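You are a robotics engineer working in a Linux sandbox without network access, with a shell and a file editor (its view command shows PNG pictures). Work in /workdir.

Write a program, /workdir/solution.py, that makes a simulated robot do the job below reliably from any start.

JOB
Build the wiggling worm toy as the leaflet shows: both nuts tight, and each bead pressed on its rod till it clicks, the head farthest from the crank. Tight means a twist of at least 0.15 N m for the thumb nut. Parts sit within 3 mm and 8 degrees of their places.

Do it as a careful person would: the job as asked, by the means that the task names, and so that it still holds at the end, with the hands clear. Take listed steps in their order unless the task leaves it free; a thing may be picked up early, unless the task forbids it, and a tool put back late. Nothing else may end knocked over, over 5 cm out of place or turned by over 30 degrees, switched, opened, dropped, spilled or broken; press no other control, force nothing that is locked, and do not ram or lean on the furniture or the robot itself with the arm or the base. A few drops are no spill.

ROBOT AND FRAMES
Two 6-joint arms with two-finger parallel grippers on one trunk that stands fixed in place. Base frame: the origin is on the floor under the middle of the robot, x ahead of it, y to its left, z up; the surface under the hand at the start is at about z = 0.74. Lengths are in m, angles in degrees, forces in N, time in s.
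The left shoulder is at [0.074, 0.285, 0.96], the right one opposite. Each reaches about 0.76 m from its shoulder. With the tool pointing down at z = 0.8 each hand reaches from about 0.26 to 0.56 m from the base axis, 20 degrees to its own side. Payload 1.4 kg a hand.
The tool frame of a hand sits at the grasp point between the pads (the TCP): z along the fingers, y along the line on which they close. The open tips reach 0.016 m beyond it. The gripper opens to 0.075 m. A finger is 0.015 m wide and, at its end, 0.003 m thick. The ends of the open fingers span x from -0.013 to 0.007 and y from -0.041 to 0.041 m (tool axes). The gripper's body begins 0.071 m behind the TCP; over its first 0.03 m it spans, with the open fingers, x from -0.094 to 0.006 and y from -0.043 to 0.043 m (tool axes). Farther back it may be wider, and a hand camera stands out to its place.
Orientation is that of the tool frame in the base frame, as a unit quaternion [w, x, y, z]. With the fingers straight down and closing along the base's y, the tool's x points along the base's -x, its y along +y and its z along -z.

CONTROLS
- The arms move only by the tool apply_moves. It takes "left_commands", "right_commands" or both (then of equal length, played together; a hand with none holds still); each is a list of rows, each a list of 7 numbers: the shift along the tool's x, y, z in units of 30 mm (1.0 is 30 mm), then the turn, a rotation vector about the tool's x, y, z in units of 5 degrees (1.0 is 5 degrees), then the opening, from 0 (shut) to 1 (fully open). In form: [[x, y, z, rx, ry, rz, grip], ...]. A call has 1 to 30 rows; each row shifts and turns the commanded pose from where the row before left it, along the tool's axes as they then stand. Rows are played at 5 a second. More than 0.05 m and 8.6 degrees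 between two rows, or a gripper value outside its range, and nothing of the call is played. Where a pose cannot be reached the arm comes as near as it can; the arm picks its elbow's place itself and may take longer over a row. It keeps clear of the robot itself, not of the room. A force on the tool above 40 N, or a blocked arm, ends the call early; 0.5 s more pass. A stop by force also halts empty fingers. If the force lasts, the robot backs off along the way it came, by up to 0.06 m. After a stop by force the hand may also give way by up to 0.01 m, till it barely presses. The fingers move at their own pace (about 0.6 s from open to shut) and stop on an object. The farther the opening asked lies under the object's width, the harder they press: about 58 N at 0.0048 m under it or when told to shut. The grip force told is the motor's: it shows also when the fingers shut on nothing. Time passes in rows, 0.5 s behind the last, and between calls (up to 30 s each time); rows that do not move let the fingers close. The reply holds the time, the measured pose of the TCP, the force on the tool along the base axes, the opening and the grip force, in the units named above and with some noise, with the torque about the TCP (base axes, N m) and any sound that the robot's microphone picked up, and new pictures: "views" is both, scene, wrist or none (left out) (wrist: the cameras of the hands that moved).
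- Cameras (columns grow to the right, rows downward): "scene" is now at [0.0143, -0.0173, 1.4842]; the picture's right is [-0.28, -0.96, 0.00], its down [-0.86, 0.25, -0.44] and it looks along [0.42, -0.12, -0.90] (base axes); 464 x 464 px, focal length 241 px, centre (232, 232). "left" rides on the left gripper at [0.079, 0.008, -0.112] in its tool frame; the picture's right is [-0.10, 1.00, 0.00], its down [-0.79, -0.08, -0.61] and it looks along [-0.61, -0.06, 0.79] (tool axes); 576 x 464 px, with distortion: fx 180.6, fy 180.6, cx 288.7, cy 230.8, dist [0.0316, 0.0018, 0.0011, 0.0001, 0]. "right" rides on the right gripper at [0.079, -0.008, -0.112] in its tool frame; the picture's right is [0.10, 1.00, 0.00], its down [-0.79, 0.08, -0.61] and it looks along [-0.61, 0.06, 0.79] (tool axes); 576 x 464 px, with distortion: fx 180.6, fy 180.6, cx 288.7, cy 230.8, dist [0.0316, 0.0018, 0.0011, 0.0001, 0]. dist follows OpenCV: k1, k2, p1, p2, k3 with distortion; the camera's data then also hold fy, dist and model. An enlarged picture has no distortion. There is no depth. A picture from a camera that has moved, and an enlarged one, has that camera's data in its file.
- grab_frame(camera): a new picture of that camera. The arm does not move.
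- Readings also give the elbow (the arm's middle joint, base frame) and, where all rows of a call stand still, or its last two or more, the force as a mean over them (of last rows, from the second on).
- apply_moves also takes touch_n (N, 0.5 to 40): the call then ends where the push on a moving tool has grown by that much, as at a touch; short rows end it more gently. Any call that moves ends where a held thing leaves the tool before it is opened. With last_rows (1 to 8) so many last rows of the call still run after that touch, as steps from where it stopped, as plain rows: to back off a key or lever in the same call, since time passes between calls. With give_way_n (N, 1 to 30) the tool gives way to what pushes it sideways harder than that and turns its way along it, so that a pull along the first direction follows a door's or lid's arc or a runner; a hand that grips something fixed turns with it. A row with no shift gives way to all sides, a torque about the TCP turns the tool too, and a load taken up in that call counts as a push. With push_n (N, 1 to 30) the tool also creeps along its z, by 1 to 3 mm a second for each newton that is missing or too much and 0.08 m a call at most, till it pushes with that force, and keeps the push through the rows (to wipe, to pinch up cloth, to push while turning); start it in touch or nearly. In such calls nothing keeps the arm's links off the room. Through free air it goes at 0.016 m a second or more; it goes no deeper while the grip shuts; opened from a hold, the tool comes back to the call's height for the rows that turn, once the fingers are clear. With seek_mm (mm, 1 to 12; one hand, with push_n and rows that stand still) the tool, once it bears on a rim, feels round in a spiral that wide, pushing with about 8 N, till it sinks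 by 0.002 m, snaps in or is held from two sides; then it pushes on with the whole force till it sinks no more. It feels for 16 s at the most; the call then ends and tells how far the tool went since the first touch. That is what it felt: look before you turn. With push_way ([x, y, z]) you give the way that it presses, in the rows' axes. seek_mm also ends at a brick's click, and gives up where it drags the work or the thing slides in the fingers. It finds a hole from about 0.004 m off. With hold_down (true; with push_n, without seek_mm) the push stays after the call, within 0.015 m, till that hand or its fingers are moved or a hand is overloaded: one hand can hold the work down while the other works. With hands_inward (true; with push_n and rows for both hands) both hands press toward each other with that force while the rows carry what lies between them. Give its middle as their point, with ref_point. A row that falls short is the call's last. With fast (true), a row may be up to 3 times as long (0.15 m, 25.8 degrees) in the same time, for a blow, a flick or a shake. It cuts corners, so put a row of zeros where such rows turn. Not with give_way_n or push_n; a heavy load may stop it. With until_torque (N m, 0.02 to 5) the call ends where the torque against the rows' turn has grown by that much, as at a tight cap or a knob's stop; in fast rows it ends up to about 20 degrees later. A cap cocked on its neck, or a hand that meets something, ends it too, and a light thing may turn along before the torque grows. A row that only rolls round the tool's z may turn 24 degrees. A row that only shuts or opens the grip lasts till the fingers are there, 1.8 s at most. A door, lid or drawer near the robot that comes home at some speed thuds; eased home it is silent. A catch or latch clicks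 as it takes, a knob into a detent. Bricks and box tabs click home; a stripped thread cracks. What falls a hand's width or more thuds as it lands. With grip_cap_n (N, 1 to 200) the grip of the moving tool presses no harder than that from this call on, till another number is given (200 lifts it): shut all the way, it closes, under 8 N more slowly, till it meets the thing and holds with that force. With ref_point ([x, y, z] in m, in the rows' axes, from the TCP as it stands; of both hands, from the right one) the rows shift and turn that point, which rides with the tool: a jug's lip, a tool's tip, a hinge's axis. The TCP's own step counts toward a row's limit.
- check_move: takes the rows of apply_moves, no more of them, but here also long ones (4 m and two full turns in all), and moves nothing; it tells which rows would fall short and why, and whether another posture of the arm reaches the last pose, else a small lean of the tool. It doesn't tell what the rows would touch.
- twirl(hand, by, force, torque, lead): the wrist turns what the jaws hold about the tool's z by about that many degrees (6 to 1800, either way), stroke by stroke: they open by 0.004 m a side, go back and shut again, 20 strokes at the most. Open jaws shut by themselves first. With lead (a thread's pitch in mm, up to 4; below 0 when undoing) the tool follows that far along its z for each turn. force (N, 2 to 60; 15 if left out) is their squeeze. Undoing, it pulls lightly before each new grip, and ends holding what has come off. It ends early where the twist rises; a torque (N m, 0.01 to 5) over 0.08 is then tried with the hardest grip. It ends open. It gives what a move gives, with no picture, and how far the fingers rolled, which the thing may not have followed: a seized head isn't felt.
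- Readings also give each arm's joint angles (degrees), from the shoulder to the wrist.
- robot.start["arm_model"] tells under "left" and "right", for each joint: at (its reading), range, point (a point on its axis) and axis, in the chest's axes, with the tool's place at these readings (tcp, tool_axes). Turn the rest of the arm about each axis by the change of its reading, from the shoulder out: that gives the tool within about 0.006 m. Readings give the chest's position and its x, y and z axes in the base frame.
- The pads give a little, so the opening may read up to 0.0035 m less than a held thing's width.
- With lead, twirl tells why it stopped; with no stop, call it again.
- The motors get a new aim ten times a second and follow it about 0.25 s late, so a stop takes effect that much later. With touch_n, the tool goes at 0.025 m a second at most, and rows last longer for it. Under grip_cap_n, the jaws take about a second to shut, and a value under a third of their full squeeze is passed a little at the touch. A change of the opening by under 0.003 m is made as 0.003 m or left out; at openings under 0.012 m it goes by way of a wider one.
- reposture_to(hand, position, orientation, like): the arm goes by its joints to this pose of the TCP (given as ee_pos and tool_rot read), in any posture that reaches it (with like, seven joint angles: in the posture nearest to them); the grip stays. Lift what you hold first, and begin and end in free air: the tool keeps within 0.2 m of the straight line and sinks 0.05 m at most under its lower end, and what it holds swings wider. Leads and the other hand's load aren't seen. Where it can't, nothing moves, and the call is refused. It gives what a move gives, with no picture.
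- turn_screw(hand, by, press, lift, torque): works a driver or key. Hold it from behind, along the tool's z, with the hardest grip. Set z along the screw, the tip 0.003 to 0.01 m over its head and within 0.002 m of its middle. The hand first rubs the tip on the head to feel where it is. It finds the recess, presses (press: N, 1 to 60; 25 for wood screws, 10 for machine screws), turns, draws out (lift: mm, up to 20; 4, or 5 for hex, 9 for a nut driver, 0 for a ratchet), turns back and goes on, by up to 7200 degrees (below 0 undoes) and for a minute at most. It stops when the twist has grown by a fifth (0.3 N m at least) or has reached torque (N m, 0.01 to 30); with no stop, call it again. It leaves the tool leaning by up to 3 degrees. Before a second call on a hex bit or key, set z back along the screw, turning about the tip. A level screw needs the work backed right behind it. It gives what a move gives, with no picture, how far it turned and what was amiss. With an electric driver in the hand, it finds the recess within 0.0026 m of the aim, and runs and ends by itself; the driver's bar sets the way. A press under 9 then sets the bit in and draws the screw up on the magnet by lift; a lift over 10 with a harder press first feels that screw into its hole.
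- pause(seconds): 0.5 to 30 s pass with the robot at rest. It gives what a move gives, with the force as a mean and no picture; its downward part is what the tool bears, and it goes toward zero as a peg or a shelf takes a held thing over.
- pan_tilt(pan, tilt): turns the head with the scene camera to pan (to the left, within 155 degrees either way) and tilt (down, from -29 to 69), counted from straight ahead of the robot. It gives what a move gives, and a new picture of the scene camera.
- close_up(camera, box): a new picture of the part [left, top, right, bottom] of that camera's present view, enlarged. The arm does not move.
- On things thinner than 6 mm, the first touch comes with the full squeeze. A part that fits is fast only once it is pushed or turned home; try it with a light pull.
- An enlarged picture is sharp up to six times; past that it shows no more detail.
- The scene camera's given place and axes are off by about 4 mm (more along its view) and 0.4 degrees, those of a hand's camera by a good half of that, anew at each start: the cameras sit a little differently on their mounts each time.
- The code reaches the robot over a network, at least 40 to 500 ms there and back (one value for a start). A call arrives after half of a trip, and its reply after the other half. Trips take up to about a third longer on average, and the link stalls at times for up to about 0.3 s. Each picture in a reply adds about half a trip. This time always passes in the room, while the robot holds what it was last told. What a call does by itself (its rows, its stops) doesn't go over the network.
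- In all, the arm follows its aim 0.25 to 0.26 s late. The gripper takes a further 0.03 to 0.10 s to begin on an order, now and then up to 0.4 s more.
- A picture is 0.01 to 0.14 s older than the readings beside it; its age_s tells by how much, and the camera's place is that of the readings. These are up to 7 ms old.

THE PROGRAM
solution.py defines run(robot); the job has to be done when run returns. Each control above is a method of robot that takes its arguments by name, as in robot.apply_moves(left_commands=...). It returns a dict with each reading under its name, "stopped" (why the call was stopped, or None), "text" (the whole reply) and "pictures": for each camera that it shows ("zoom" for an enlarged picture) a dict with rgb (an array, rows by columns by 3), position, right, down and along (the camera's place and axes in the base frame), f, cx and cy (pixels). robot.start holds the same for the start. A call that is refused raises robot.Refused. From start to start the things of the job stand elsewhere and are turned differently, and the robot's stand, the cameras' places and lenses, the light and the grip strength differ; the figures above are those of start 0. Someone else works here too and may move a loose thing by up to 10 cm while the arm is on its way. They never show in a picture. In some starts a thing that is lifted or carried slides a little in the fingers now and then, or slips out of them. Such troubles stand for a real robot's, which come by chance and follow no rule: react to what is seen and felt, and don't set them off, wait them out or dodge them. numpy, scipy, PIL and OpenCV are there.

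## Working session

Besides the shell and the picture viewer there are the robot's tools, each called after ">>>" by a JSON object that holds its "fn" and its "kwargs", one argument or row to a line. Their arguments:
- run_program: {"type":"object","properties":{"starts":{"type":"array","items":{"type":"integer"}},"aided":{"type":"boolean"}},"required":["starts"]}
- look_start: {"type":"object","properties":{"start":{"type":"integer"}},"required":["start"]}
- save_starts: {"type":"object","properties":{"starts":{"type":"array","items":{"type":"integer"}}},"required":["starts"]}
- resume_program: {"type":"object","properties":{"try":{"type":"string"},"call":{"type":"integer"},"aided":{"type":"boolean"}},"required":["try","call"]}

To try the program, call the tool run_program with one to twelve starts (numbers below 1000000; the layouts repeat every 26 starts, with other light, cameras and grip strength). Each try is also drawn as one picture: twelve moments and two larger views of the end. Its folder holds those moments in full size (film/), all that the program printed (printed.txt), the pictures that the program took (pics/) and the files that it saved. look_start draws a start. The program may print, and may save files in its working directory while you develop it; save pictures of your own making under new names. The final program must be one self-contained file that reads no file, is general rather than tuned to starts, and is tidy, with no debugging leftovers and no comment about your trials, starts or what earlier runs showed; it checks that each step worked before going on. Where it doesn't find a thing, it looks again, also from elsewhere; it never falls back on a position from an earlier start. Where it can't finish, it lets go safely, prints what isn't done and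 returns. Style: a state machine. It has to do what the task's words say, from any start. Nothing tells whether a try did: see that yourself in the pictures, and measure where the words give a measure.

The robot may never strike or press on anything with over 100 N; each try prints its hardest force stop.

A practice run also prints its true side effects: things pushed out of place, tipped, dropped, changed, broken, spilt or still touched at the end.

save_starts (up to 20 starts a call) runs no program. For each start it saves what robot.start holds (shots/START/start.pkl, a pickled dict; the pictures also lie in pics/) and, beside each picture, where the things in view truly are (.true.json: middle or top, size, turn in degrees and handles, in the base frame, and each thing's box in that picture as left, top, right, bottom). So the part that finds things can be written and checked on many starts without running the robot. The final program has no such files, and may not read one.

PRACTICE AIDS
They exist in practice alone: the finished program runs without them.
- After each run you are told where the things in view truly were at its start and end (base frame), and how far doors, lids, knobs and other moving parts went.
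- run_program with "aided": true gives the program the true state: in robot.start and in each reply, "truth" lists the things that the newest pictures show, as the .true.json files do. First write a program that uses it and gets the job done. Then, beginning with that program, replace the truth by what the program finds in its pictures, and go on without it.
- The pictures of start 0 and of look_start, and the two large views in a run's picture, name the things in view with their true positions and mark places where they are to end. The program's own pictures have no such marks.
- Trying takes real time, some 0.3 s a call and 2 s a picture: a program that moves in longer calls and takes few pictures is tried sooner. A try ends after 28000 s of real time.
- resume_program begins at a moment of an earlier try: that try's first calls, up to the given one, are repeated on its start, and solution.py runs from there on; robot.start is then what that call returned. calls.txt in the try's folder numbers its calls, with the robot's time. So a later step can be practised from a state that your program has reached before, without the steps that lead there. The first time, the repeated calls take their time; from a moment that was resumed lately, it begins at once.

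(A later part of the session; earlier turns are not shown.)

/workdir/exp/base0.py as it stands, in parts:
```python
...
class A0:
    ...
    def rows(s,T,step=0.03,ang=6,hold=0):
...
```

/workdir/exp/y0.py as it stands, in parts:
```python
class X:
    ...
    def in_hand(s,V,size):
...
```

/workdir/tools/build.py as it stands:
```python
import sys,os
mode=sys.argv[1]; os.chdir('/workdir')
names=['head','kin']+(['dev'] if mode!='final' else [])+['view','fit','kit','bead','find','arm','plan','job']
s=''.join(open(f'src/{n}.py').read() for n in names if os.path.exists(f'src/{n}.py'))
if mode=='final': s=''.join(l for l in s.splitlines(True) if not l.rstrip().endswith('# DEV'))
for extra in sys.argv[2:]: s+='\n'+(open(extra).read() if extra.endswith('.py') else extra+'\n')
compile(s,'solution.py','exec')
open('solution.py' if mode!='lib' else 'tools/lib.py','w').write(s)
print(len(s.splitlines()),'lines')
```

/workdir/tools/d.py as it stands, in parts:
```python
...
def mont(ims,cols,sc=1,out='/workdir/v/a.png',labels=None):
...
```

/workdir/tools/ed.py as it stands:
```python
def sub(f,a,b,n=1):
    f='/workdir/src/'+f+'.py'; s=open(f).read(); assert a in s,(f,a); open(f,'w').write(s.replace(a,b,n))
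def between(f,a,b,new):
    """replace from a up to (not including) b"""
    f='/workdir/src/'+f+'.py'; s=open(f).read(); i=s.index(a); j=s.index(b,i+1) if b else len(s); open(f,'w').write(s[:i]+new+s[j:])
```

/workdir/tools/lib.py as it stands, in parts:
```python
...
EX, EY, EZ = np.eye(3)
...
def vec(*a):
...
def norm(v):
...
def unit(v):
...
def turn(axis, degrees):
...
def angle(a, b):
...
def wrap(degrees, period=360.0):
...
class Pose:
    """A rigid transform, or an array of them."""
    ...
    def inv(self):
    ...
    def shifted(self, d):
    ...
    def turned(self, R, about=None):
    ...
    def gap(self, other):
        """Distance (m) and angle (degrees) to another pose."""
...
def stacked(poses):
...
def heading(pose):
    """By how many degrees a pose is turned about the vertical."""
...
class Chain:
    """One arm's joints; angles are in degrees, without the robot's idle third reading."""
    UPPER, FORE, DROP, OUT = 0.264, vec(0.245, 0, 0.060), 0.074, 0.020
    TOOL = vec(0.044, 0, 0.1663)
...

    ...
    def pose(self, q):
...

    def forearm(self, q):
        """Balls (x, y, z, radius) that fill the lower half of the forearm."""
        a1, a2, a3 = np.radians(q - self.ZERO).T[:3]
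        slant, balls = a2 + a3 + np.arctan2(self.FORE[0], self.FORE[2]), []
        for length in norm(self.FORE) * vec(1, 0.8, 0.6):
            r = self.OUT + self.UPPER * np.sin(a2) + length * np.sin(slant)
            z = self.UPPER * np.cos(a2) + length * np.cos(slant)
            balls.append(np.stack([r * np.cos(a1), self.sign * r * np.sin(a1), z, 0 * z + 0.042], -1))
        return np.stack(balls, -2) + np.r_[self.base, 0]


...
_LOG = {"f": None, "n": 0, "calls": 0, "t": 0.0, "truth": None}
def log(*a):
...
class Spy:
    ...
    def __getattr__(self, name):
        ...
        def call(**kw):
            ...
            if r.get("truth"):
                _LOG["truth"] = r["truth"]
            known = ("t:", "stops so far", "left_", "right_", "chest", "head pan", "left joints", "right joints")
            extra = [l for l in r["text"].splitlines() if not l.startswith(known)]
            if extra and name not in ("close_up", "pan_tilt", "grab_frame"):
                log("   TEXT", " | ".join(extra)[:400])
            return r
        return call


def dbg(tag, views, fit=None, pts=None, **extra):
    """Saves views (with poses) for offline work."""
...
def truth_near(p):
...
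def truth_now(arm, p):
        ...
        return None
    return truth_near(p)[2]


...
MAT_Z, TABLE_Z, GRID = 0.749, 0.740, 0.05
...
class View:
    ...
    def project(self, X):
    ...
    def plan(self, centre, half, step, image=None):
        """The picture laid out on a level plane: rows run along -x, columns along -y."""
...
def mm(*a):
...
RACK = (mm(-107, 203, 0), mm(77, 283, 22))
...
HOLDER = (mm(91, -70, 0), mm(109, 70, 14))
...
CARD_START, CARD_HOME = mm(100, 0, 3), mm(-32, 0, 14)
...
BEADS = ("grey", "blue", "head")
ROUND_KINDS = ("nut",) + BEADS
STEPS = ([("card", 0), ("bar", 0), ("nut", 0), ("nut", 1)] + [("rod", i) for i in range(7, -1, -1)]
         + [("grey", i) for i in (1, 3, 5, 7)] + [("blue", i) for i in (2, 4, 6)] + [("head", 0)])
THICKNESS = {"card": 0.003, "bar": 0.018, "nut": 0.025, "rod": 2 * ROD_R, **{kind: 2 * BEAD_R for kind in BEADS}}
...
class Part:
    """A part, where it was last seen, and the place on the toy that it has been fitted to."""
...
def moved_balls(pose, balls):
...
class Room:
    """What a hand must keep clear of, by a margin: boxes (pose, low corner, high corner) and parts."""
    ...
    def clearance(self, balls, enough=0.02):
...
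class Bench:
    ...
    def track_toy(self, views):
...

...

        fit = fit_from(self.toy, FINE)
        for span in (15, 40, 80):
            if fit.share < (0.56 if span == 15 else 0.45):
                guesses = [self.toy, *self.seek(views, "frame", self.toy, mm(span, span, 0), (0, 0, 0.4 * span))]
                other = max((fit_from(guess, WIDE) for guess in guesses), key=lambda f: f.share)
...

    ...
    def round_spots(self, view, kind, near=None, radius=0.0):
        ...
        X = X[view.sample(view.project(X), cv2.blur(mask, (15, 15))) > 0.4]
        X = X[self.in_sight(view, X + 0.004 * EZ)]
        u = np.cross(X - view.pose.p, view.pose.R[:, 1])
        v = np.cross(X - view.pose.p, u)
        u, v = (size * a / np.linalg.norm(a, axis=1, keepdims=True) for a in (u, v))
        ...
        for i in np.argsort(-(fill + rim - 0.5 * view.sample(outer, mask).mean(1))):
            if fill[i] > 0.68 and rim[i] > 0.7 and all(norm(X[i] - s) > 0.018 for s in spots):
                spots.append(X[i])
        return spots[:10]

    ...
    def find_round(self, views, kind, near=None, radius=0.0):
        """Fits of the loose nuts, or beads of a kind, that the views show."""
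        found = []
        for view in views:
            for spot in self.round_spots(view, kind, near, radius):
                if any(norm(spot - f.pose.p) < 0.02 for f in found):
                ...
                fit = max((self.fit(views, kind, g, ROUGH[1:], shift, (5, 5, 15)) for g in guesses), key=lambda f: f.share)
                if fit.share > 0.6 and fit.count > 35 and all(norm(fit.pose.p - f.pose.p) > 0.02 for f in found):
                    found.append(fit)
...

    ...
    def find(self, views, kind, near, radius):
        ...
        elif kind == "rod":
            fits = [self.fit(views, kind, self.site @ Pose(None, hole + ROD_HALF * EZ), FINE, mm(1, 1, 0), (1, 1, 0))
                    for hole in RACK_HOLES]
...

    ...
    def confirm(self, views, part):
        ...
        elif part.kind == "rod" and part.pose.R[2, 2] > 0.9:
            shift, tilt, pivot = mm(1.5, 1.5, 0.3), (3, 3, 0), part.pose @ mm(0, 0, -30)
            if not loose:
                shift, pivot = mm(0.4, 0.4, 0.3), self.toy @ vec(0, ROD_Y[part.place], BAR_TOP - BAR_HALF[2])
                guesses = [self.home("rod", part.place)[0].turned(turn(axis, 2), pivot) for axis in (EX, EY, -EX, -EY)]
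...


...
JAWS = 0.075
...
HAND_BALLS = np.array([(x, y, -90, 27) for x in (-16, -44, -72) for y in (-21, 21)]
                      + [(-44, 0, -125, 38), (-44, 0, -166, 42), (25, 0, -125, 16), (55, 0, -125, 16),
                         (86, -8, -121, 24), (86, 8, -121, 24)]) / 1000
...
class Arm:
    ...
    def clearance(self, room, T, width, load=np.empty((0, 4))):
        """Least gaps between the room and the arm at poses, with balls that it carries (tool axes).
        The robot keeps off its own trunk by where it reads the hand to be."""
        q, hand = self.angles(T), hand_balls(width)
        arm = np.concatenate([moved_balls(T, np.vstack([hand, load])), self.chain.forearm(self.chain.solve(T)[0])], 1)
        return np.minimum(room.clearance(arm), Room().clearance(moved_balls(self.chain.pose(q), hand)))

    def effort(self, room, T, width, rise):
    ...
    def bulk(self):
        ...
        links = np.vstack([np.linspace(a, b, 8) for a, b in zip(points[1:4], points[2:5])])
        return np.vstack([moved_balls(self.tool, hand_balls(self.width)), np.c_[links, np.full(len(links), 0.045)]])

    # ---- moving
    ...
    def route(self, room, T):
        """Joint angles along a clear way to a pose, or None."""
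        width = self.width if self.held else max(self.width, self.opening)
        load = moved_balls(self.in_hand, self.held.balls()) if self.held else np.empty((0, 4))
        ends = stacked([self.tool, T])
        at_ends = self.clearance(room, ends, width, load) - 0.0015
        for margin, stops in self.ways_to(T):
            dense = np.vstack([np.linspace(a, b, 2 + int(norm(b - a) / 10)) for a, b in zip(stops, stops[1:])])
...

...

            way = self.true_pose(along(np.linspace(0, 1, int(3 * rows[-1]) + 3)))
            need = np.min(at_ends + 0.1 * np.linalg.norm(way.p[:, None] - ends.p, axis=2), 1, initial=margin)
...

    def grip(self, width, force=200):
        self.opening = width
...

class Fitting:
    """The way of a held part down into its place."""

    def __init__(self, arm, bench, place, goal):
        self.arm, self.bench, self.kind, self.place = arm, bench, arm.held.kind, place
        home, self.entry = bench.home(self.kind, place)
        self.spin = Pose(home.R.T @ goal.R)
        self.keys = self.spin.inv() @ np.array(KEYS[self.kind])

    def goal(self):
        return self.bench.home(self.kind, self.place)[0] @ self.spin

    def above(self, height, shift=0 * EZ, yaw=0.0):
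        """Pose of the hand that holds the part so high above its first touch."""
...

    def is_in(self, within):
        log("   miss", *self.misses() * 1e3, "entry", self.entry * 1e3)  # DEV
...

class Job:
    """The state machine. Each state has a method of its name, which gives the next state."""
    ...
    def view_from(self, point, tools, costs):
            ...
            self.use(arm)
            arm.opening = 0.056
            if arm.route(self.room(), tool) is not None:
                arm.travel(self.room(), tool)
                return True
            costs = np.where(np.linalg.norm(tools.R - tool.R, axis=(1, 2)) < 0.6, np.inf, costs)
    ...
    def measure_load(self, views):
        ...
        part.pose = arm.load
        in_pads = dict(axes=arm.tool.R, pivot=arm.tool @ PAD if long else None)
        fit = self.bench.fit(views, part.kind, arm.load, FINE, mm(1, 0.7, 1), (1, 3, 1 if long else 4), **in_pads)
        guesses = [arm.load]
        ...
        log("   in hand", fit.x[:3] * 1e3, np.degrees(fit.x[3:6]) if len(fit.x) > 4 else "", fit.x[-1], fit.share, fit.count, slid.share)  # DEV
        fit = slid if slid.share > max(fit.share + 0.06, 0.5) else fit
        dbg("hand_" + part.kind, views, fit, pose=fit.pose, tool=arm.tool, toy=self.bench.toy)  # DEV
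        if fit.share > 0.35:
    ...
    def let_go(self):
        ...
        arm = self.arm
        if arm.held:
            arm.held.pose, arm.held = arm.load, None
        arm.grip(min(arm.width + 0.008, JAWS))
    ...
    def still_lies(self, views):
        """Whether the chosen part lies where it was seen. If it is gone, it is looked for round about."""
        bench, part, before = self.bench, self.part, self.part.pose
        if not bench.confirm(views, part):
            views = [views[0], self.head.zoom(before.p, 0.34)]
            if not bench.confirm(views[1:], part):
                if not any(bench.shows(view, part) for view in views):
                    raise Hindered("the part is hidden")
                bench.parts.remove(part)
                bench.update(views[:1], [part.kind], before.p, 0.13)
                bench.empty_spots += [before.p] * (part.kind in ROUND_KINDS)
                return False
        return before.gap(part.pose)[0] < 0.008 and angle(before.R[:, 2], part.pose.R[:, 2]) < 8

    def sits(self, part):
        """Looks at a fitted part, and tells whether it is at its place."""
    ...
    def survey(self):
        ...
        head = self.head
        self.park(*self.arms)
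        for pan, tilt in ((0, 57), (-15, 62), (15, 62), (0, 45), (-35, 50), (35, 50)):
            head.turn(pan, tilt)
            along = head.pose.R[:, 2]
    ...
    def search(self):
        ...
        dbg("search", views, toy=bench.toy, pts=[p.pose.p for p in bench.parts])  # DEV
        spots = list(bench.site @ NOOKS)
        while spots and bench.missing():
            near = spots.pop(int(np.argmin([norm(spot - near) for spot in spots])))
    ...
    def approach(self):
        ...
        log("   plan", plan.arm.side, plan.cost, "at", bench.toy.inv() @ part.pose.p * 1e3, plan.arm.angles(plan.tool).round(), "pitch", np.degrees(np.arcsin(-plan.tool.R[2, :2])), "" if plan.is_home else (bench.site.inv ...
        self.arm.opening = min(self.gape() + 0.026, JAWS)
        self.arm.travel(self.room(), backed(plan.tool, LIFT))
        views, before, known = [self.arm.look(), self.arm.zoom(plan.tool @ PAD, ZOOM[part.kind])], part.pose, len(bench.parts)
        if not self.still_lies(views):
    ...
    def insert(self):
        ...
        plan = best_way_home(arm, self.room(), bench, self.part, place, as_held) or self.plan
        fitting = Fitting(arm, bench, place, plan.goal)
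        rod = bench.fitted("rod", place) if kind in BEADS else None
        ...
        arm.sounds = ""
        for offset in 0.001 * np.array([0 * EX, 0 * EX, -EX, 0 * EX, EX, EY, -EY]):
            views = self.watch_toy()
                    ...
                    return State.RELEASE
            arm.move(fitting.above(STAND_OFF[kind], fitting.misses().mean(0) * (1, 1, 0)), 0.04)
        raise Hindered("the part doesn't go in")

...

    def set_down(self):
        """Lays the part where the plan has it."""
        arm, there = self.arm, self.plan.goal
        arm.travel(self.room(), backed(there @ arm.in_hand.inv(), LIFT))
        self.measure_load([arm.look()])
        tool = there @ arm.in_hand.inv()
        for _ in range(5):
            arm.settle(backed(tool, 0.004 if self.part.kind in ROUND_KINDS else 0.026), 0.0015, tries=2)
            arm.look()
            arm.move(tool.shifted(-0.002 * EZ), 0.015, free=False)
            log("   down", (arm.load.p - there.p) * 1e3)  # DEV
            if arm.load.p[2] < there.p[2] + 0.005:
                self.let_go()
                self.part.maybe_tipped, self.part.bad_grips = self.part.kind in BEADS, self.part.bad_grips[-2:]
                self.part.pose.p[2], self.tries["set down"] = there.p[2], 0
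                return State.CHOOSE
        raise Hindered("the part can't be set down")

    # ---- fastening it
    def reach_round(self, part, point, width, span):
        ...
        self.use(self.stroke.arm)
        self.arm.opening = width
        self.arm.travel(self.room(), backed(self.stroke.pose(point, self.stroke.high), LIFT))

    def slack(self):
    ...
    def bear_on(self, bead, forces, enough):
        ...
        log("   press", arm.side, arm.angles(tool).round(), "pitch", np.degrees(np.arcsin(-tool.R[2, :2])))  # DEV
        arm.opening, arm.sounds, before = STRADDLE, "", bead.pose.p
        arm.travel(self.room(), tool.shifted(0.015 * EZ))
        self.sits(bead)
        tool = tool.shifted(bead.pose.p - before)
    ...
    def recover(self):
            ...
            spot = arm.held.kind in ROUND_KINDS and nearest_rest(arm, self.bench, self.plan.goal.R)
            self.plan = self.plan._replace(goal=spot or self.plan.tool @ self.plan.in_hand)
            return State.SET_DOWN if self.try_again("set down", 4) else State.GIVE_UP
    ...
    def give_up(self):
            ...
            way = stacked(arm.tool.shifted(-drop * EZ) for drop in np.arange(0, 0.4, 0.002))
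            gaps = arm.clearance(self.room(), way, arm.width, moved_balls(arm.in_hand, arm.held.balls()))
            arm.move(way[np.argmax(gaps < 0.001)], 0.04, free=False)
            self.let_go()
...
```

```bash
cd /workdir/tools; cat > e1.py <<'E'
from ed import *
sub('kin','UPPER, FORE, DROP, OUT = 0.264, vec(0.245, 0, 0.060), 0.074, 0.020','UPPER, FORE, DROP, OUT, MOTOR = 0.264, vec(0.245, 0, 0.060), 0.074, 0.020, 0.068')
between('kin','    def forearm(self, q):',None,'''    def forearm(self, q):
        """Balls (x, y, z, radius) that fill the lower half of the forearm and the motor that stands out of the wrist."""
        a1, a2, a3, a4 = np.radians(q - self.ZERO).T[:4]
        elbow = self.OUT + 1j * self.UPPER * np.exp(-1j * a2)
        fore = complex(*self.FORE[::2]) * np.exp(-1j * (a2 + a3))
        motor = complex(self.MOTOR, -self.DROP) * np.exp(-1j * (a2 + a3 + a4))
        spots = elbow + np.array([0.6 * fore, 0.8 * fore, fore, fore + 0.5 * motor, fore + motor])
        balls = [spots.real * np.cos(a1), self.sign * spots.real * np.sin(a1), spots.imag, 0 * spots.imag]
        return np.transpose(balls) + np.r_[self.base, 0.042]
''')
sub('arm','''                      + [(-44, 0, -125, 38)''','''                      + [(x, y, -82, 12) for x in (-3, -85) for y in (-34, 34)]
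                      + [(-44, 0, -125, 38)''')
sub('arm','''        The robot keeps off its own trunk by where it reads the hand to be."""''','''        The robot keeps well off its own trunk, by where it reads the hand to be."""''')
sub('arm','''        return np.minimum(room.clearance(arm), Room().clearance(moved_balls(self.chain.pose(q), hand)))
''','''        off_trunk = Room().clearance(moved_balls(self.chain.pose(q), hand), 0.03)
        return np.minimum(room.clearance(arm), np.maximum(off_trunk - 0.01, 0.35 * off_trunk))
''')
sub('arm','''        return np.vstack([moved_balls(self.tool, hand_balls(self.width)), np.c_[links, np.full(len(links), 0.045)]])
''','''        return np.vstack([moved_balls(self.tool, hand_balls(self.width)), np.c_[links, np.full(len(links), 0.045)],
                          self.chain.forearm(self.q)])

    def gaps(self, room, T):
        """Least gaps to the room at poses, with the fingers as they are and with what they hold."""
        load = moved_balls(self.in_hand, self.held.balls()) if self.held else np.empty((0, 4))
        return self.clearance(room, T, self.width, load)
''')
between('arm','''        width = self.width if self.held else max''','''        for margin, stops in self.ways_to''','''        ends = stacked([self.tool, T])
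        at_ends = self.gaps(room, ends) - 0.0015
''')
between('arm','''            way = self.true_pose(along(np.linspace''','''    def grip(self''','''            way = self.true_pose(along(np.linspace(0, 1, int(5 * rows[-1]) + 3)))
            far = np.linalg.norm(way.p[:, None] - ends.p, axis=2)
            need = np.min(at_ends + 0.1 * far + np.clip(-at_ends, 0, 0.5 * far), 1, initial=margin)
            if np.all(self.gaps(room, way) > need):
                return along(eased(int(rows[-1]) + 3))
        return None

    def rise_clear(self, room):
        """Draws the hand straight up out of anything that it or its load is close to."""
        rises = stacked(backed(self.tool, height) for height in np.arange(0, 0.08, 0.004))
        gaps = np.where(np.isfinite(self.strain(rises)), self.gaps(room, rises), -1)
        k = np.argmax(gaps > 0.002)
        if k and gaps[:k].min() > gaps[0] - 0.01:
            log("   RISE", k * 4, gaps[0] * 1e3)  # DEV
            self.move(backed(rises[k], 0.004), 0.04)

    def travel(self, room, T, opening=None):
        """Goes to a pose by a clear way. The fingers close to a given opening before that, or open to it after."""
        self.rise_clear(room)
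        if opening and opening < self.opening:
            self.grip(opening)
        way = self.route(room, T)
        if way is None:  # DEV
            log("   NO ROUTE", self.side, self.tool.p, T.p, self.gaps(room, stacked([self.tool, T])) * 1e3)  # DEV
        if way is None or not self.follow(way, wait=2) or self.tool.gap(T)[0] > 0.015:
            raise Hindered(f"the {self.side} arm can't get where it has to")
        if opening and opening > self.opening:
            self.grip(opening)

''')
# job
sub('job','''            arm.opening = 0.056
            if arm.route(self.room(), tool) is not None:
                arm.travel(self.room(), tool)
''','''            if arm.route(self.room(), tool) is not None:
                arm.travel(self.room(), tool, 0.056)
''')
sub('job','''        self.arm.opening = min(self.gape() + 0.026, JAWS)
        self.arm.travel(self.room(), backed(plan.tool, LIFT))
''','''        above, wide = backed(plan.tool, LIFT), min(self.gape() + 0.026, JAWS)
        roomy = self.arm.clearance(self.room(), stacked([above]), wide)[0] > 0.005
        self.arm.travel(self.room(), above, wide if roomy else self.gape() + 0.012)
''')
sub('job','''        self.arm.opening = width
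        self.arm.travel(self.room(), backed(self.stroke.pose(point, self.stroke.high), LIFT))
''','''        self.arm.travel(self.room(), backed(self.stroke.pose(point, self.stroke.high), LIFT), width)
''')
sub('job','''        arm.opening, arm.sounds, before = STRADDLE, "", bead.pose.p
        arm.travel(self.room(), tool.shifted(0.015 * EZ))
''','''        arm.sounds, before = "", bead.pose.p
        arm.travel(self.room(), tool.shifted(0.015 * EZ), STRADDLE)
''')
sub('job','''            gaps = arm.clearance(self.room(), way, arm.width, moved_balls(arm.in_hand, arm.held.balls()))
            arm.move(way[np.argmax(gaps < 0.001)], 0.04, free=False)''','''            arm.move(way[np.argmax(arm.gaps(self.room(), way) < 0.001)], 0.04, free=False)''')
sub('job','''        fit = slid if slid.share > max(fit.share + 0.06, 0.5) else fit
''','''        fit = slid if slid.share > max(fit.share + 0.08, 0.5) and slid.count > fit.count + 7 else fit
''')
sub('job','''FINE, mm(1, 0.7, 1), (1, 3, 1 if long else 4), **in_pads)''','''FINE, mm(1.5, 0.7, 1), tilt, **in_pads)''')
sub('job','''        in_pads = dict(axes''','''        tilt = (1, 3, 1) if long else (1, 1, 0) if part.kind == "rod" else (1, 3, 4)
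        in_pads = dict(axes''')
# find
sub('find','''            shift, tilt, pivot = mm(1.5, 1.5, 0.3), (3, 3, 0), part.pose @ mm(0, 0, -30)
            if not loose:
                shift, pivot = mm(0.4, 0.4, 0.3), self.toy''','''            shift, tilt, pivot = mm(1, 1, 0.3), (0.3, 0.3, 0), part.pose @ mm(0, 0, -30)
            if not loose:
                shift, tilt, pivot = mm(0.4, 0.4, 0.3), (3, 3, 0), self.toy''')
sub('find','FINE, mm(1, 1, 0), (1, 1, 0))','FINE, mm(1, 1, 0), (0.3, 0.3, 0))')
sub('find','''        X = X[self.in_sight(view, X + 0.004 * EZ)]
''','''        X = X[self.in_sight(view, X + 0.004 * EZ)]
        X = X[self.room(*self.parts).clearance(np.c_[X + 0.009 * EZ, np.full(len(X), 0.009)][:, None]) > 0]
''')
sub('find','''> 0.018 for s in spots):''','''> 0.007 for s in spots):''')
sub('find','''        return spots[:10]''','''        return spots[:60]''')
E
python3 e1.py; cd ..; python3 tools/build.py lib; ls tools; sed -n 1,30p tools/t_find.py 2>/dev/null
```

```text
2485 lines
build.py
d.py
drift.py
e1.py
ed.py
kin0.py
l1
lg
lib.py
mont.py
names.py
show.py
sites.pkl
slides.py
steps.py
t.py
t1.py
t10.py
t11.py
t12.py
t13.py
t14.py
t2.py
t3.py
t4.py
t5.py
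t6.py
t7.py
t8.py
t9.py
t_rest.py
truths.py
twists.py
v.py
```

```bash
cd /workdir/tools; cat > t_find.py <<'E'
from v import *
import time
for run in sorted(glob.glob('/workdir/runs/'+sys.argv[1])):
    run=os.path.basename(run)
    if not glob.glob(f'/workdir/runs/{run}/dbg/*survey*'): continue
    V,e=views(run,'survey'); b=Bench(e['toy']); t=time.time(); b.update(V,['card','bar','nut','grey','blue','head']); t=time.time()-t
    c=lambda:''.join(str(len(b.loose(k))) for k in('nut','grey','blue','head'))
    s=c()
    for f in sorted(glob.glob(f'/workdir/runs/{run}/dbg/00[0-6]*_s[we][ea]*.pkl')):
        b.update(views(run,os.path.basename(f)[:-4])[0],ROUND_KINDS); s+=' '+c() if c()!=s[-4:] else ''
    print(run[4:],s,round(t,1),end=' | ')
E
python3 t_find.py '02[578]_start*' | grep -v "^\[" | sed 's/\[0 0\].*find[^]]*\]//g' | tr -d '\n' | cut -c1-2500
```

```text
start26 1331 2431 3.6 | start28 2431 3.9 | start30 2431 3.1 | start32 2431 3.2 | start34 2331 2431 3.5 | start35 2421 2431 4.1 | start42 2431 3.2 | start43 2431 3.6 | start44 2431 4.5 | start51 2731 7.0 | start52 1331 1431 2.7 | start54 2431 4.3 | start56 2431 4.7 | start58 2431 3.1 | start60 2331 2431 3.8 | start61 2421 4.5 | start65 2431 3.8 | start66 2431 3.7 | start69 2431 4.0 | start70 2431 4.3 | start73 2431 3.5 | start77 2431 3.8 | start103 2431 5.9 | start78 1331 2431 3.2 | start79 2431 3.2 | start80 2431 4.4 | start82 2431 4.2 | start84 2431 2.9 | start86 2331 2431 3.3 | start87 2421 2431 3.4 | start92 2431 3.1 | start94 2431 3.2 | start95 2431 2.9 | start96 2431 3.6 | 
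```

```bash
cd /workdir/tools; cat > t.py <<'E'
from v import *
ims=[];L=[]
V,e=views('025_start51','survey'); b=Bench(e['toy']); b.update(V,['card','bar'])
for f in b.find_round(V,'grey'):
    v=max(V,key=lambda v:-norm(v.project(f.pose.p)-v.c)); u=v.project(f.pose.p).astype(int)
    P=cv2.copyMakeBorder(v.rgb,50,50,50,50,0); ims.append(P[u[1]:u[1]+100,u[0]:u[0]+100].copy()); L.append(f"{f.share:.2f} {f.count}")
    print((b.site.inv()@f.pose.p*1e3).round(),f.share,f.count)
mont(ims,8,2,labels=L)
E
python3 t.py; ls ../runs/027_start52/dbg | grep "sweep\|search" | head -20 | tr '\n' ' '; ./l1 027_start52 10 70 'look|toy' 100 | cut -c1-400
```

```text
[0 0]    find card [0.91]
[-157. -278.   12.] 1.0 72
[ -96. -151.   12.] 0.8960396039603961 181
[ -47. -202.   12.] 0.9547169811320755 253
[-173. -345.    3.] 0.9402985074626866 63
[ 42. 185.  12.] 0.6180555555555556 89
[-26. 174.  12.] 0.6016949152542372 71
[ 22. 174.  12.] 0.6309523809523809 53
0048_search.pkl 0050_sweep.pkl 0896_search.pkl 0898_sweep.pkl 0900_sweep.pkl 0902_sweep.pkl 0904_sweep.pkl 0906_sweep.pkl 0908_sweep.pkl 0910_sweep.pkl 0913_sweep.pkl 0915_sweep.pkl 0917_sweep.pkl 0919_sweep.pkl 0929_search.pkl 0941_search.pkl 0943_sweep.pkl 0945_sweep.pkl 0947_sweep.pkl 0949_sweep.pkl 10 find card [0.91]; 10 find rod [0.73 0.83 0.89 0.81 0.94 0.97 0.93 0.91]; 10 site [358.07 -62.46 749.] 0.244 0.841 ['nut', 'grey']; 10 CALIBRATE ; 16 fingers left [-0.73 -0.06 0.2] 0.77; 27 fingers right [-0.58 1.14 2.94] 0.583; 33 fingers right [-0.61 1.16 3.03] 0.49; 39 fingers right [-0.62 1.14 2.95] 0.368; 39 SEARCH ; 50 missing []; 50 CHOOSE [('card', 0)]; 50 APPROACH ; 51 plan left 1.679 aTraceback (most recent call last):
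  File "/workdir/tools/t.py", line 8, in <module>
    mont(ims,8,2,labels=L)
    ~~~~^^^^^^^^^^^^^^^^^^
  File "/workdir/tools/d.py", line 7, in mont
    ims=[i.resize((int(i.width*sc),int(i.height*sc)),Image.LANCZOS) for i in ims]
         ~~~~~~~~^^^^^^^^^^^^^^^^^^^^^^^^^^^^^^^^^^^^^^^^^^^^^^^^^^
    im = self.im.resize(size, resample, box)
ValueError: height and width must be > 0
```

View /workdir/v/a.png

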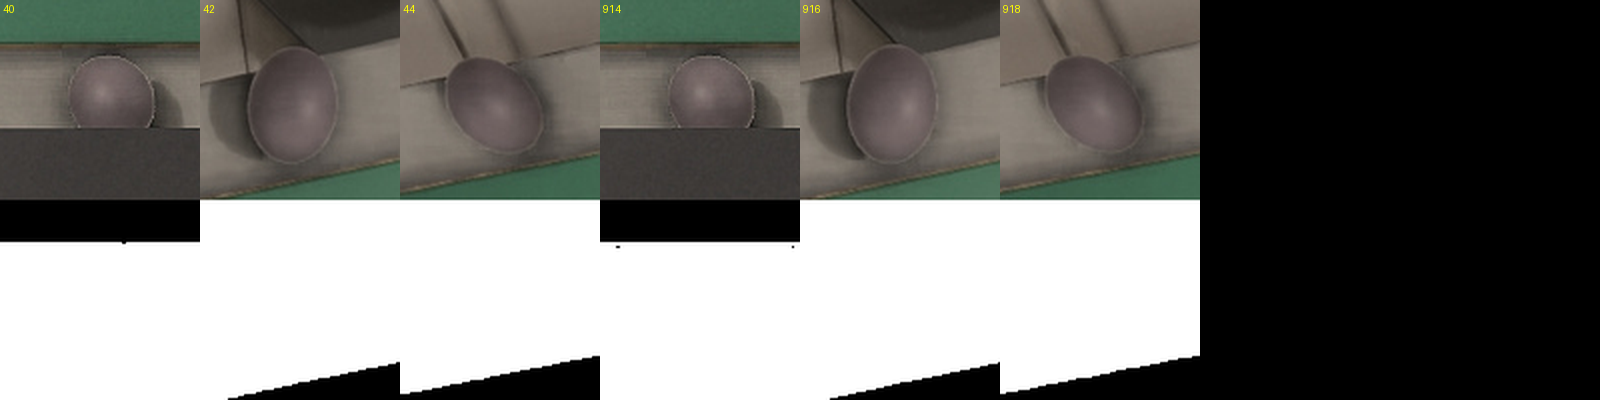

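```bash
cd /workdir/tools; cat > t.py <<'E'
from v import *
run='027_start52'; b0=bench_at(run,50); V,e=views(run,'survey'); b=Bench(e['toy']); b.update(V,['card','bar','nut','grey'])
for p in b0.loose('nut'):
    print((b.site.inv()@p.pose.p*1e3).round(), p.pose.p, angle(p.pose.R[:,2],EZ))
    for pat in('0048_search','0050_sweep'):
        W,_=views(run,pat)
        print(pat,[[tuple(((s-p.pose.p)*1e3).round()) for s in b.round_spots(v,'nut',p.pose.p,0.03)] for v in W],[(round(f.share,2),f.count) for f in b.find_round(W,'nut',p.pose.p,0.03)], (lambda f:(f.share,f.count))(b.fit(W,'nut',p.pose,ROUGH[1:],mm(5,5,2),(5,5,15))))
E
python3 t.py
```

```text
[0 0]    find card [0.9]
[-83. -30.   7.] [ 0.28 -0.09  0.76] 1.7185269218529329
0048_search [[], [(0.0, -5.0, -1.0)], [(0.0, -2.0, -1.0), (-6.0, 4.0, -1.0)], [], [], [], [], []] [(0.9, 114)] (0.8984375, 115)
0050_sweep [[(3.0, 4.0, -1.0), (0.0, -5.0, -1.0)]] [] (0.6851851851851852, 37)
[-176. -194.    9.] [ 0.18 -0.26  0.76] 1.6346657654164094
0048_search [[], [], [], [], [], [], [], []] [] (1.0, 16)
0050_sweep [[(0.0, 0.0, -3.0)]] [] (0.74, 37)
```

```bash
cd /workdir/tools; cat > e1.py <<'E'
from ed import *
sub('find','''        found = []
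        for view in views:
            for spot''','''        found, (share, count) = [], (0.66, 35) if kind == "grey" else (0.58, 25)
        for view in views:
            for spot''')
sub('find','if fit.share > 0.6 and fit.count > 35 and','if fit.share > share and fit.count > count and')
E
python3 e1.py; python3 build.py lib; python3 t_find.py '02[578]_start*' | sed 's/\[0 0\].*find[^]]*\]//g' | tr -d '\n' | tr '|' '\n' | grep -v " 2431 [0-9]\." ; cat > t_plan.py <<'E'
from v import *
# plans for all parts of all layouts, from the benches of earlier runs
done=set(); A=fake_arms()
for run in sorted(glob.glob('/workdir/runs/02[578]_start*'),reverse=True):
    run=os.path.basename(run); L=int(run[9:])%26
    if L in done or not glob.glob(f'/workdir/runs/{run}/dbg/*survey*'): continue
    V,e=views(run,'survey'); b=Bench(e['toy']); lib.log=lambda *a:0; b.update(V,NAMES)
    for f in sorted(glob.glob(f'/workdir/runs/{run}/dbg/00[0-6]*_s[we][ea]*.pkl')):
        if b.missing(): b.update(views(run,os.path.basename(f)[:-4])[0],b.missing())
    done.add(L); out=[]
    for kind,place in STEPS:
        for p in b.loose(kind): p.maybe_tipped=False
        P={p:best_plan(A,b,p,place) for p in b.loose(kind) if b.is_ready(p)}; tag=''
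        if not any(P.values()) and kind in ROUND_KINDS: P={p:best_rest(A,b,p,place) for p in b.loose(kind)}; tag='R'
        if any(P.values()):
            p,pl=min((x for x in P.items() if x[1]),key=lambda x:x[1].cost); b.parts.remove(p)
            if tag or pl.cost>4: out.append(f'{kind[:2]}{place}{tag}:{pl.cost:.0f}')
        else:
            out.append(f'{kind[:2]}{place}:NONE{[tuple((b.site.inv()@p.pose.p*1e3).round()) for p in b.loose(kind)]}'); b.parts=[p for p in b.parts if p not in b.loose(kind)[:1]]
        new=Part(kind,b.home(kind,place)[0],place); b.parts.append(new)
        if kind in BEADS and best_pose(A,b.room(new),*presses(new.pose.p),STRADDLE,0.02)[0] is None: out.append('NOPRESS')
        if kind=='nut' and best_stroke(A,b.room(new),new.pose.p+.003*EZ,.036,120) is None: out.append('NOSTROKE')
    print(L,' '.join(out),end=' | ',flush=True)
print(sorted(set(range(26))-done))
E
timeout 560 python3 t_plan.py
```

```text
2485 lines
 
18 ca0:10 | 17 ca0:5 | 16  | 14  | 9 ca0:9 bl6:6 | 8  | 6 ca0:5 | 4 ca0:5 | 2 gr7R:2 | 1 ca0:4 | 0 nu1R:7 | 25  | 21 ca0:5 gr7R:2 | 13 ca0:5 he0:5 | [3, 5, 7, 10, 11, 12, 15, 19, 20, 22, 23, 24]
```

```bash
cd /workdir/tools; cat > e1.py <<'E'
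from ed import *
between('job','class Fitting:','    def above(self','''class Fitting:
    """The way of a held part down into a seat. seat() gives its pose there and how far above that it first touches."""

    def __init__(self, arm, seat, goal):
        self.arm, self.seat, self.kind, self.tilts = arm, seat, arm.held.kind, [3, -6, 9, -12, 6]
        home, self.entry = seat()
        self.spin = Pose(home.R.T @ goal.R)
        self.keys = self.spin.inv() @ np.array(KEYS[self.kind])

    def goal(self):
        return self.seat()[0] @ self.spin

''')
between('job','    def is_in(self','class Job:','''    def depth(self):
        return max(self.entry - self.misses()[:, 2].max() - 0.001, 0)

    def is_in(self, within):
        log("   miss", *self.misses() * 1e3, "entry", self.entry * 1e3)  # DEV
        return self.misses()[:, 2].max() < PROUD[self.kind] + within

    def feel_in(self, offset):
        """Sets the part down lightly, rubs it toward its hole whenever it doesn't sink, and follows it down."""
        arm, points = self.arm, self.arm.in_hand @ self.keys
        lead, yaw = offset + 0.0005 * unit((arm.chain.base - arm.tool.p) * (1, 1, 0)), 0.0
        arm.settle(self.above(0.003, lead), 0.002, points, 1)
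        arm.look()
        arm.settle(self.above(0.003, lead), 0.0009, points, 3)
        log("   hover", *self.misses() * 1e3)  # DEV
        arm.move(self.above(-0.004, lead), 0.015, free=False)
        rubs, reached = 2 if self.kind in BEADS else 6, 0.0
        while not self.is_in(0.0012):
            misses, depth = self.misses(), self.depth()
            height = max(-0.004 - min(4 * depth, depth + 0.014), PROUD[self.kind] - self.entry - 0.003)
            if depth > reached + 0.001:
                lead, offset, yaw, reached = 0 * EZ, 0 * EZ, 0.0, depth
                arm.move(self.above(height), 0.025, free=False)
                continue
            if rubs == 0:
                break
            lead = np.clip(lead - 0.8 * (misses.mean(0) - offset), -0.004, 0.004) * (1, 1, 0)
            if len(misses) > 1:
                yaw = np.clip(yaw - 0.8 * heading(arm.load @ self.goal().inv()), -1.5, 1.5)
            ways = [lead + 0.002 * R[:, 0] for R in ROUND[::4]] + [lead]
            arm.follow([arm.angles(self.above(height, way, yaw)) for way in ways], free=False)
            rubs -= 1
            if rubs % 2:
                arm.look()
        return self.is_in(0.005)

    def lay(self):
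        """Sets the part down on level ground. Tells whether it has got there."""
        self.arm.settle(self.above(0.004), 0.0015, tries=2)
        self.arm.look()
        self.arm.move(self.above(-0.002), 0.015, free=False)
        log("   down", *self.misses() * 1e3)  # DEV
        return self.misses()[:, 2].mean() < 0.005

    def withdraw(self):
        """Draws the part straight up. A rod that was wedged is held aslant, and is tried at another slant next."""
        arm, depth = self.arm, self.depth()
        arm.move(arm.tool.shifted((depth + STAND_OFF[self.kind]) * EZ), 0.04)
        if self.kind == "rod" and 0.002 < depth < 0.018 and self.tilts:
            arm.in_hand = arm.in_hand.turned(turn(EY, self.tilts.pop(0)), arm.in_hand @ self.keys[0])


''')
sub('job','''NOOKS =''','''SOCKETS = {"card": HOLDER[1][2] - CARD_START[2], "rod": RACK[1][2]}  # how deep they stand in the holder and the rack
OFFSETS = 0.001 * np.array([0 * EX, 0 * EX, -EX, 0 * EX, EX, EY, -EY])
NOOKS =''')
sub('job','Fitting(arm, bench, place, plan.goal)','Fitting(arm, lambda: bench.home(kind, place), plan.goal)')
sub('job','for offset in 0.001 * np.array([0 * EX, 0 * EX, -EX, 0 * EX, EX, EY, -EY]):','for offset in OFFSETS:')
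sub('job','''            arm.move(fitting.above(STAND_OFF[kind], fitting.misses().mean(0) * (1, 1, 0)), 0.04)
''','''            fitting.withdraw()
''')
between('job','    def set_down(self):','    # ---- fastening it','''    def set_down(self):
        """Lays the part where the plan has it. The card and a rod go back into what they stood in."""
        arm, part, there = self.arm, self.part, self.plan.goal
        fitting = Fitting(arm, lambda: (there, SOCKETS.get(part.kind, 0.0)), there)
        arm.travel(self.room(), backed(there @ arm.in_hand.inv(), LIFT))
        for offset in 2 * OFFSETS[1:]:
            self.measure_load([arm.look()])
            if fitting.feel_in(offset) if part.kind in SOCKETS else fitting.lay():
                self.let_go()
                part.maybe_tipped, part.bad_grips = part.kind in BEADS, part.bad_grips[-2:]
                part.pose.p[2], self.tries["set down"] = there.p[2], 0
                return State.CHOOSE
            fitting.withdraw()
        raise Hindered("the part can't be set down")

''')
between('job','''        """Whether the chosen part lies where''','''        return before.gap''','''        """Whether the chosen part lies where it was seen. If it is gone, it is looked for round about.
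        Where the hand can't see it from above, it gets one try by feel before that."""
        bench, part, before = self.bench, self.part, self.part.pose
        if not bench.confirm(views, part):
            views = [views[0], self.head.zoom(before.p, 0.34)]
            if not bench.confirm(views[1:], part):
                hidden = not any(bench.shows(view, part) for view in views)
                if hidden and not part.bad_grips:
                    return True
                bench.parts.remove(part)
                bench.update(views[:1], [part.kind], before.p, 0.13)
                bench.empty_spots += [before.p] * (part.kind in ROUND_KINDS and not hidden)
                return False
''')
sub('job','''        self.park(*self.arms)
        views = [self.head.zoom(bench.site @ vec(x, y, 0), 0.34)''','''        self.park(*self.arms)
        bench.track_toy([self.toy_view()])
        views = [self.head.zoom(bench.site @ vec(x, y, 0), 0.34)''')
sub('job','''        spots = list(bench.site @ NOOKS)
''','''        spots = [vec(*near[:2], MAT_Z), *bench.site @ NOOKS]
''')
sub('job','''        if arm.held:
            spot = arm.held.kind''','''        if arm.held and self.plan.is_home and self.try_again(("go on", self.part), 1):
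            return State.INSERT
        if arm.held:
            spot = arm.held.kind''')
sub('job','''self.plan._replace(goal=spot or self.plan.tool @ self.plan.in_hand)''','''self.plan._replace(goal=spot or self.plan.tool @ self.plan.in_hand, is_home=False)''')
sub('find','for span in (15, 40, 80):','for span in (15, 40, 100):')
sub('find','(0, 0, 0.4 * span))','(0, 0, min(0.4 * span, 30)))')
sub('dev','''                _LOG["truth"] = r["truth"]
''','''                _LOG["truth"] = r["truth"]
                for t in r["truth"]:
                    if t["name"] == "thumb nut" and 0.84 < t["centre"][2] < 0.856:
                        nuts = _LOG.setdefault("nuts", [])
                        n = next((n for n in nuts if norm(n[0] - t["centre"]) < 0.05), None)
                        if n is None:
                            nuts.append([np.array(t["centre"]), t["yaw"], 0.0])
                        else:
                            n[1], n[2] = t["yaw"], n[2] + wrap(n[1] - t["yaw"])
''')
sub('dev','''    return truth_near(p)[2]
''','''    return truth_near(p)[2], next((n[2] for n in _LOG.get("nuts", []) if norm(n[0] - p) < 0.05), None)
''')
E
python3 e1.py; cat > ../exp/e29.py <<'E'


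def _card_truth():
    return next(((t["centre"], t.get("tilt"), t.get("yaw")) for t in _LOG["truth"] or [] if "card" in t["name"] and "holder" not in t["name"]), None)


def _take(self):
    arm, plan, part = self.arm, self.plan, self.part
    if part.kind != "card" or abs(plan.tool.R[2, 1]) < 0.1:
        return _old_take(self)
    grip = arm.grip

    def stepwise(width, force=200):
        if width == 0 and force == 15:
            del arm.grip
            for w in (None, 0.03, 0.024, 0.019, 0.015, 0.012, 0):
                if w is not None and w > arm.width:
                    continue
                if w is not None:
                    grip(w, 15)
                v = arm.zoom(arm.tool @ PAD, 0.08)
                log("   CARD", arm.width * 1e3, arm.reply[arm.side + "_gripper_force"], (arm.tool @ PAD - plan.tool @ PAD) * 1e3, arm.force, _card_truth())
                dbg("cardgrip", v)
        else:
            grip(width, force)
    arm.grip = stepwise
    try:
        return _old_take(self)
    finally:
        arm.__dict__.pop("grip", None)


def _tighten(self):
    arm, bench, stroke, twists = self.arm, self.bench, self.stroke, [0.0, 0.0]
    for _ in range(3):
        arm.look()
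        arm.settle(stroke.pose(self.nut_grip(), stroke.high))
        arm.grip(0)
        self.watch_toy()
        yaw, first, p0 = stroke.high, heading(bench.toy), self.nut_grip()
        arm.push([stroke.pose(self.nut_grip(), yaw)] * 4, 10.0, wait=2)
        while yaw > stroke.low:
            yaw -= 4
            arm.push([stroke.pose(self.nut_grip(), yaw)], 10.0, wait=5)
            twists.append((arm.moment + np.cross(arm.tool.p - self.nut_grip(), arm.force))[2])
            most = np.mean(sorted(twists)[-2:])
            dragged = not bench.track_toy([self.toy_view()]) or wrap(first - heading(bench.toy)) > 1.5
            log("   TW", yaw, twists[-1], wrap(first - heading(bench.toy)), (truth_now(arm, self.nut_grip()) or (0, 0))[1], *((arm.tool @ PAD - self.nut_grip()) * 1e3), *arm.force, *arm.moment[:2], norm(self.nut_grip() - p0) * 1e3, wrap(heading(arm.tool @ stroke.pose(p0, yaw).inv())))
            if most > 1.0 or dragged or "crack" in arm.sounds:
                arm.push([arm.tool] * 4, 0, wait=2)
                self.let_go()
                self.sits(self.part)
                return self.step_done()
        arm.push([arm.tool] * 4, 0, wait=2)
        arm.grip(THICKNESS["nut"] + 0.011)
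        self.sits(self.part)
        stroke.sweep(self.nut_grip(), yaw, stroke.high)
    return self.step_done()


_old_take = Job.take
Job.take, Job.tighten = _take, _tighten
E
cd ..; python3 tools/build.py dev exp/e29.py 'STOP_AT=("rod",6)'; python3 tools/names.py | tail -3
```

```text
2581 lines
undefined set()
unused ['give_up', '__getitem__', 'recover', 'set_down', '__getattr__', 'tighten', 'choose', 'persistent_id', '__call__', 'release', '__matmul__', 'calibrate', 'screw', 'approach', 'persistent_load']
```

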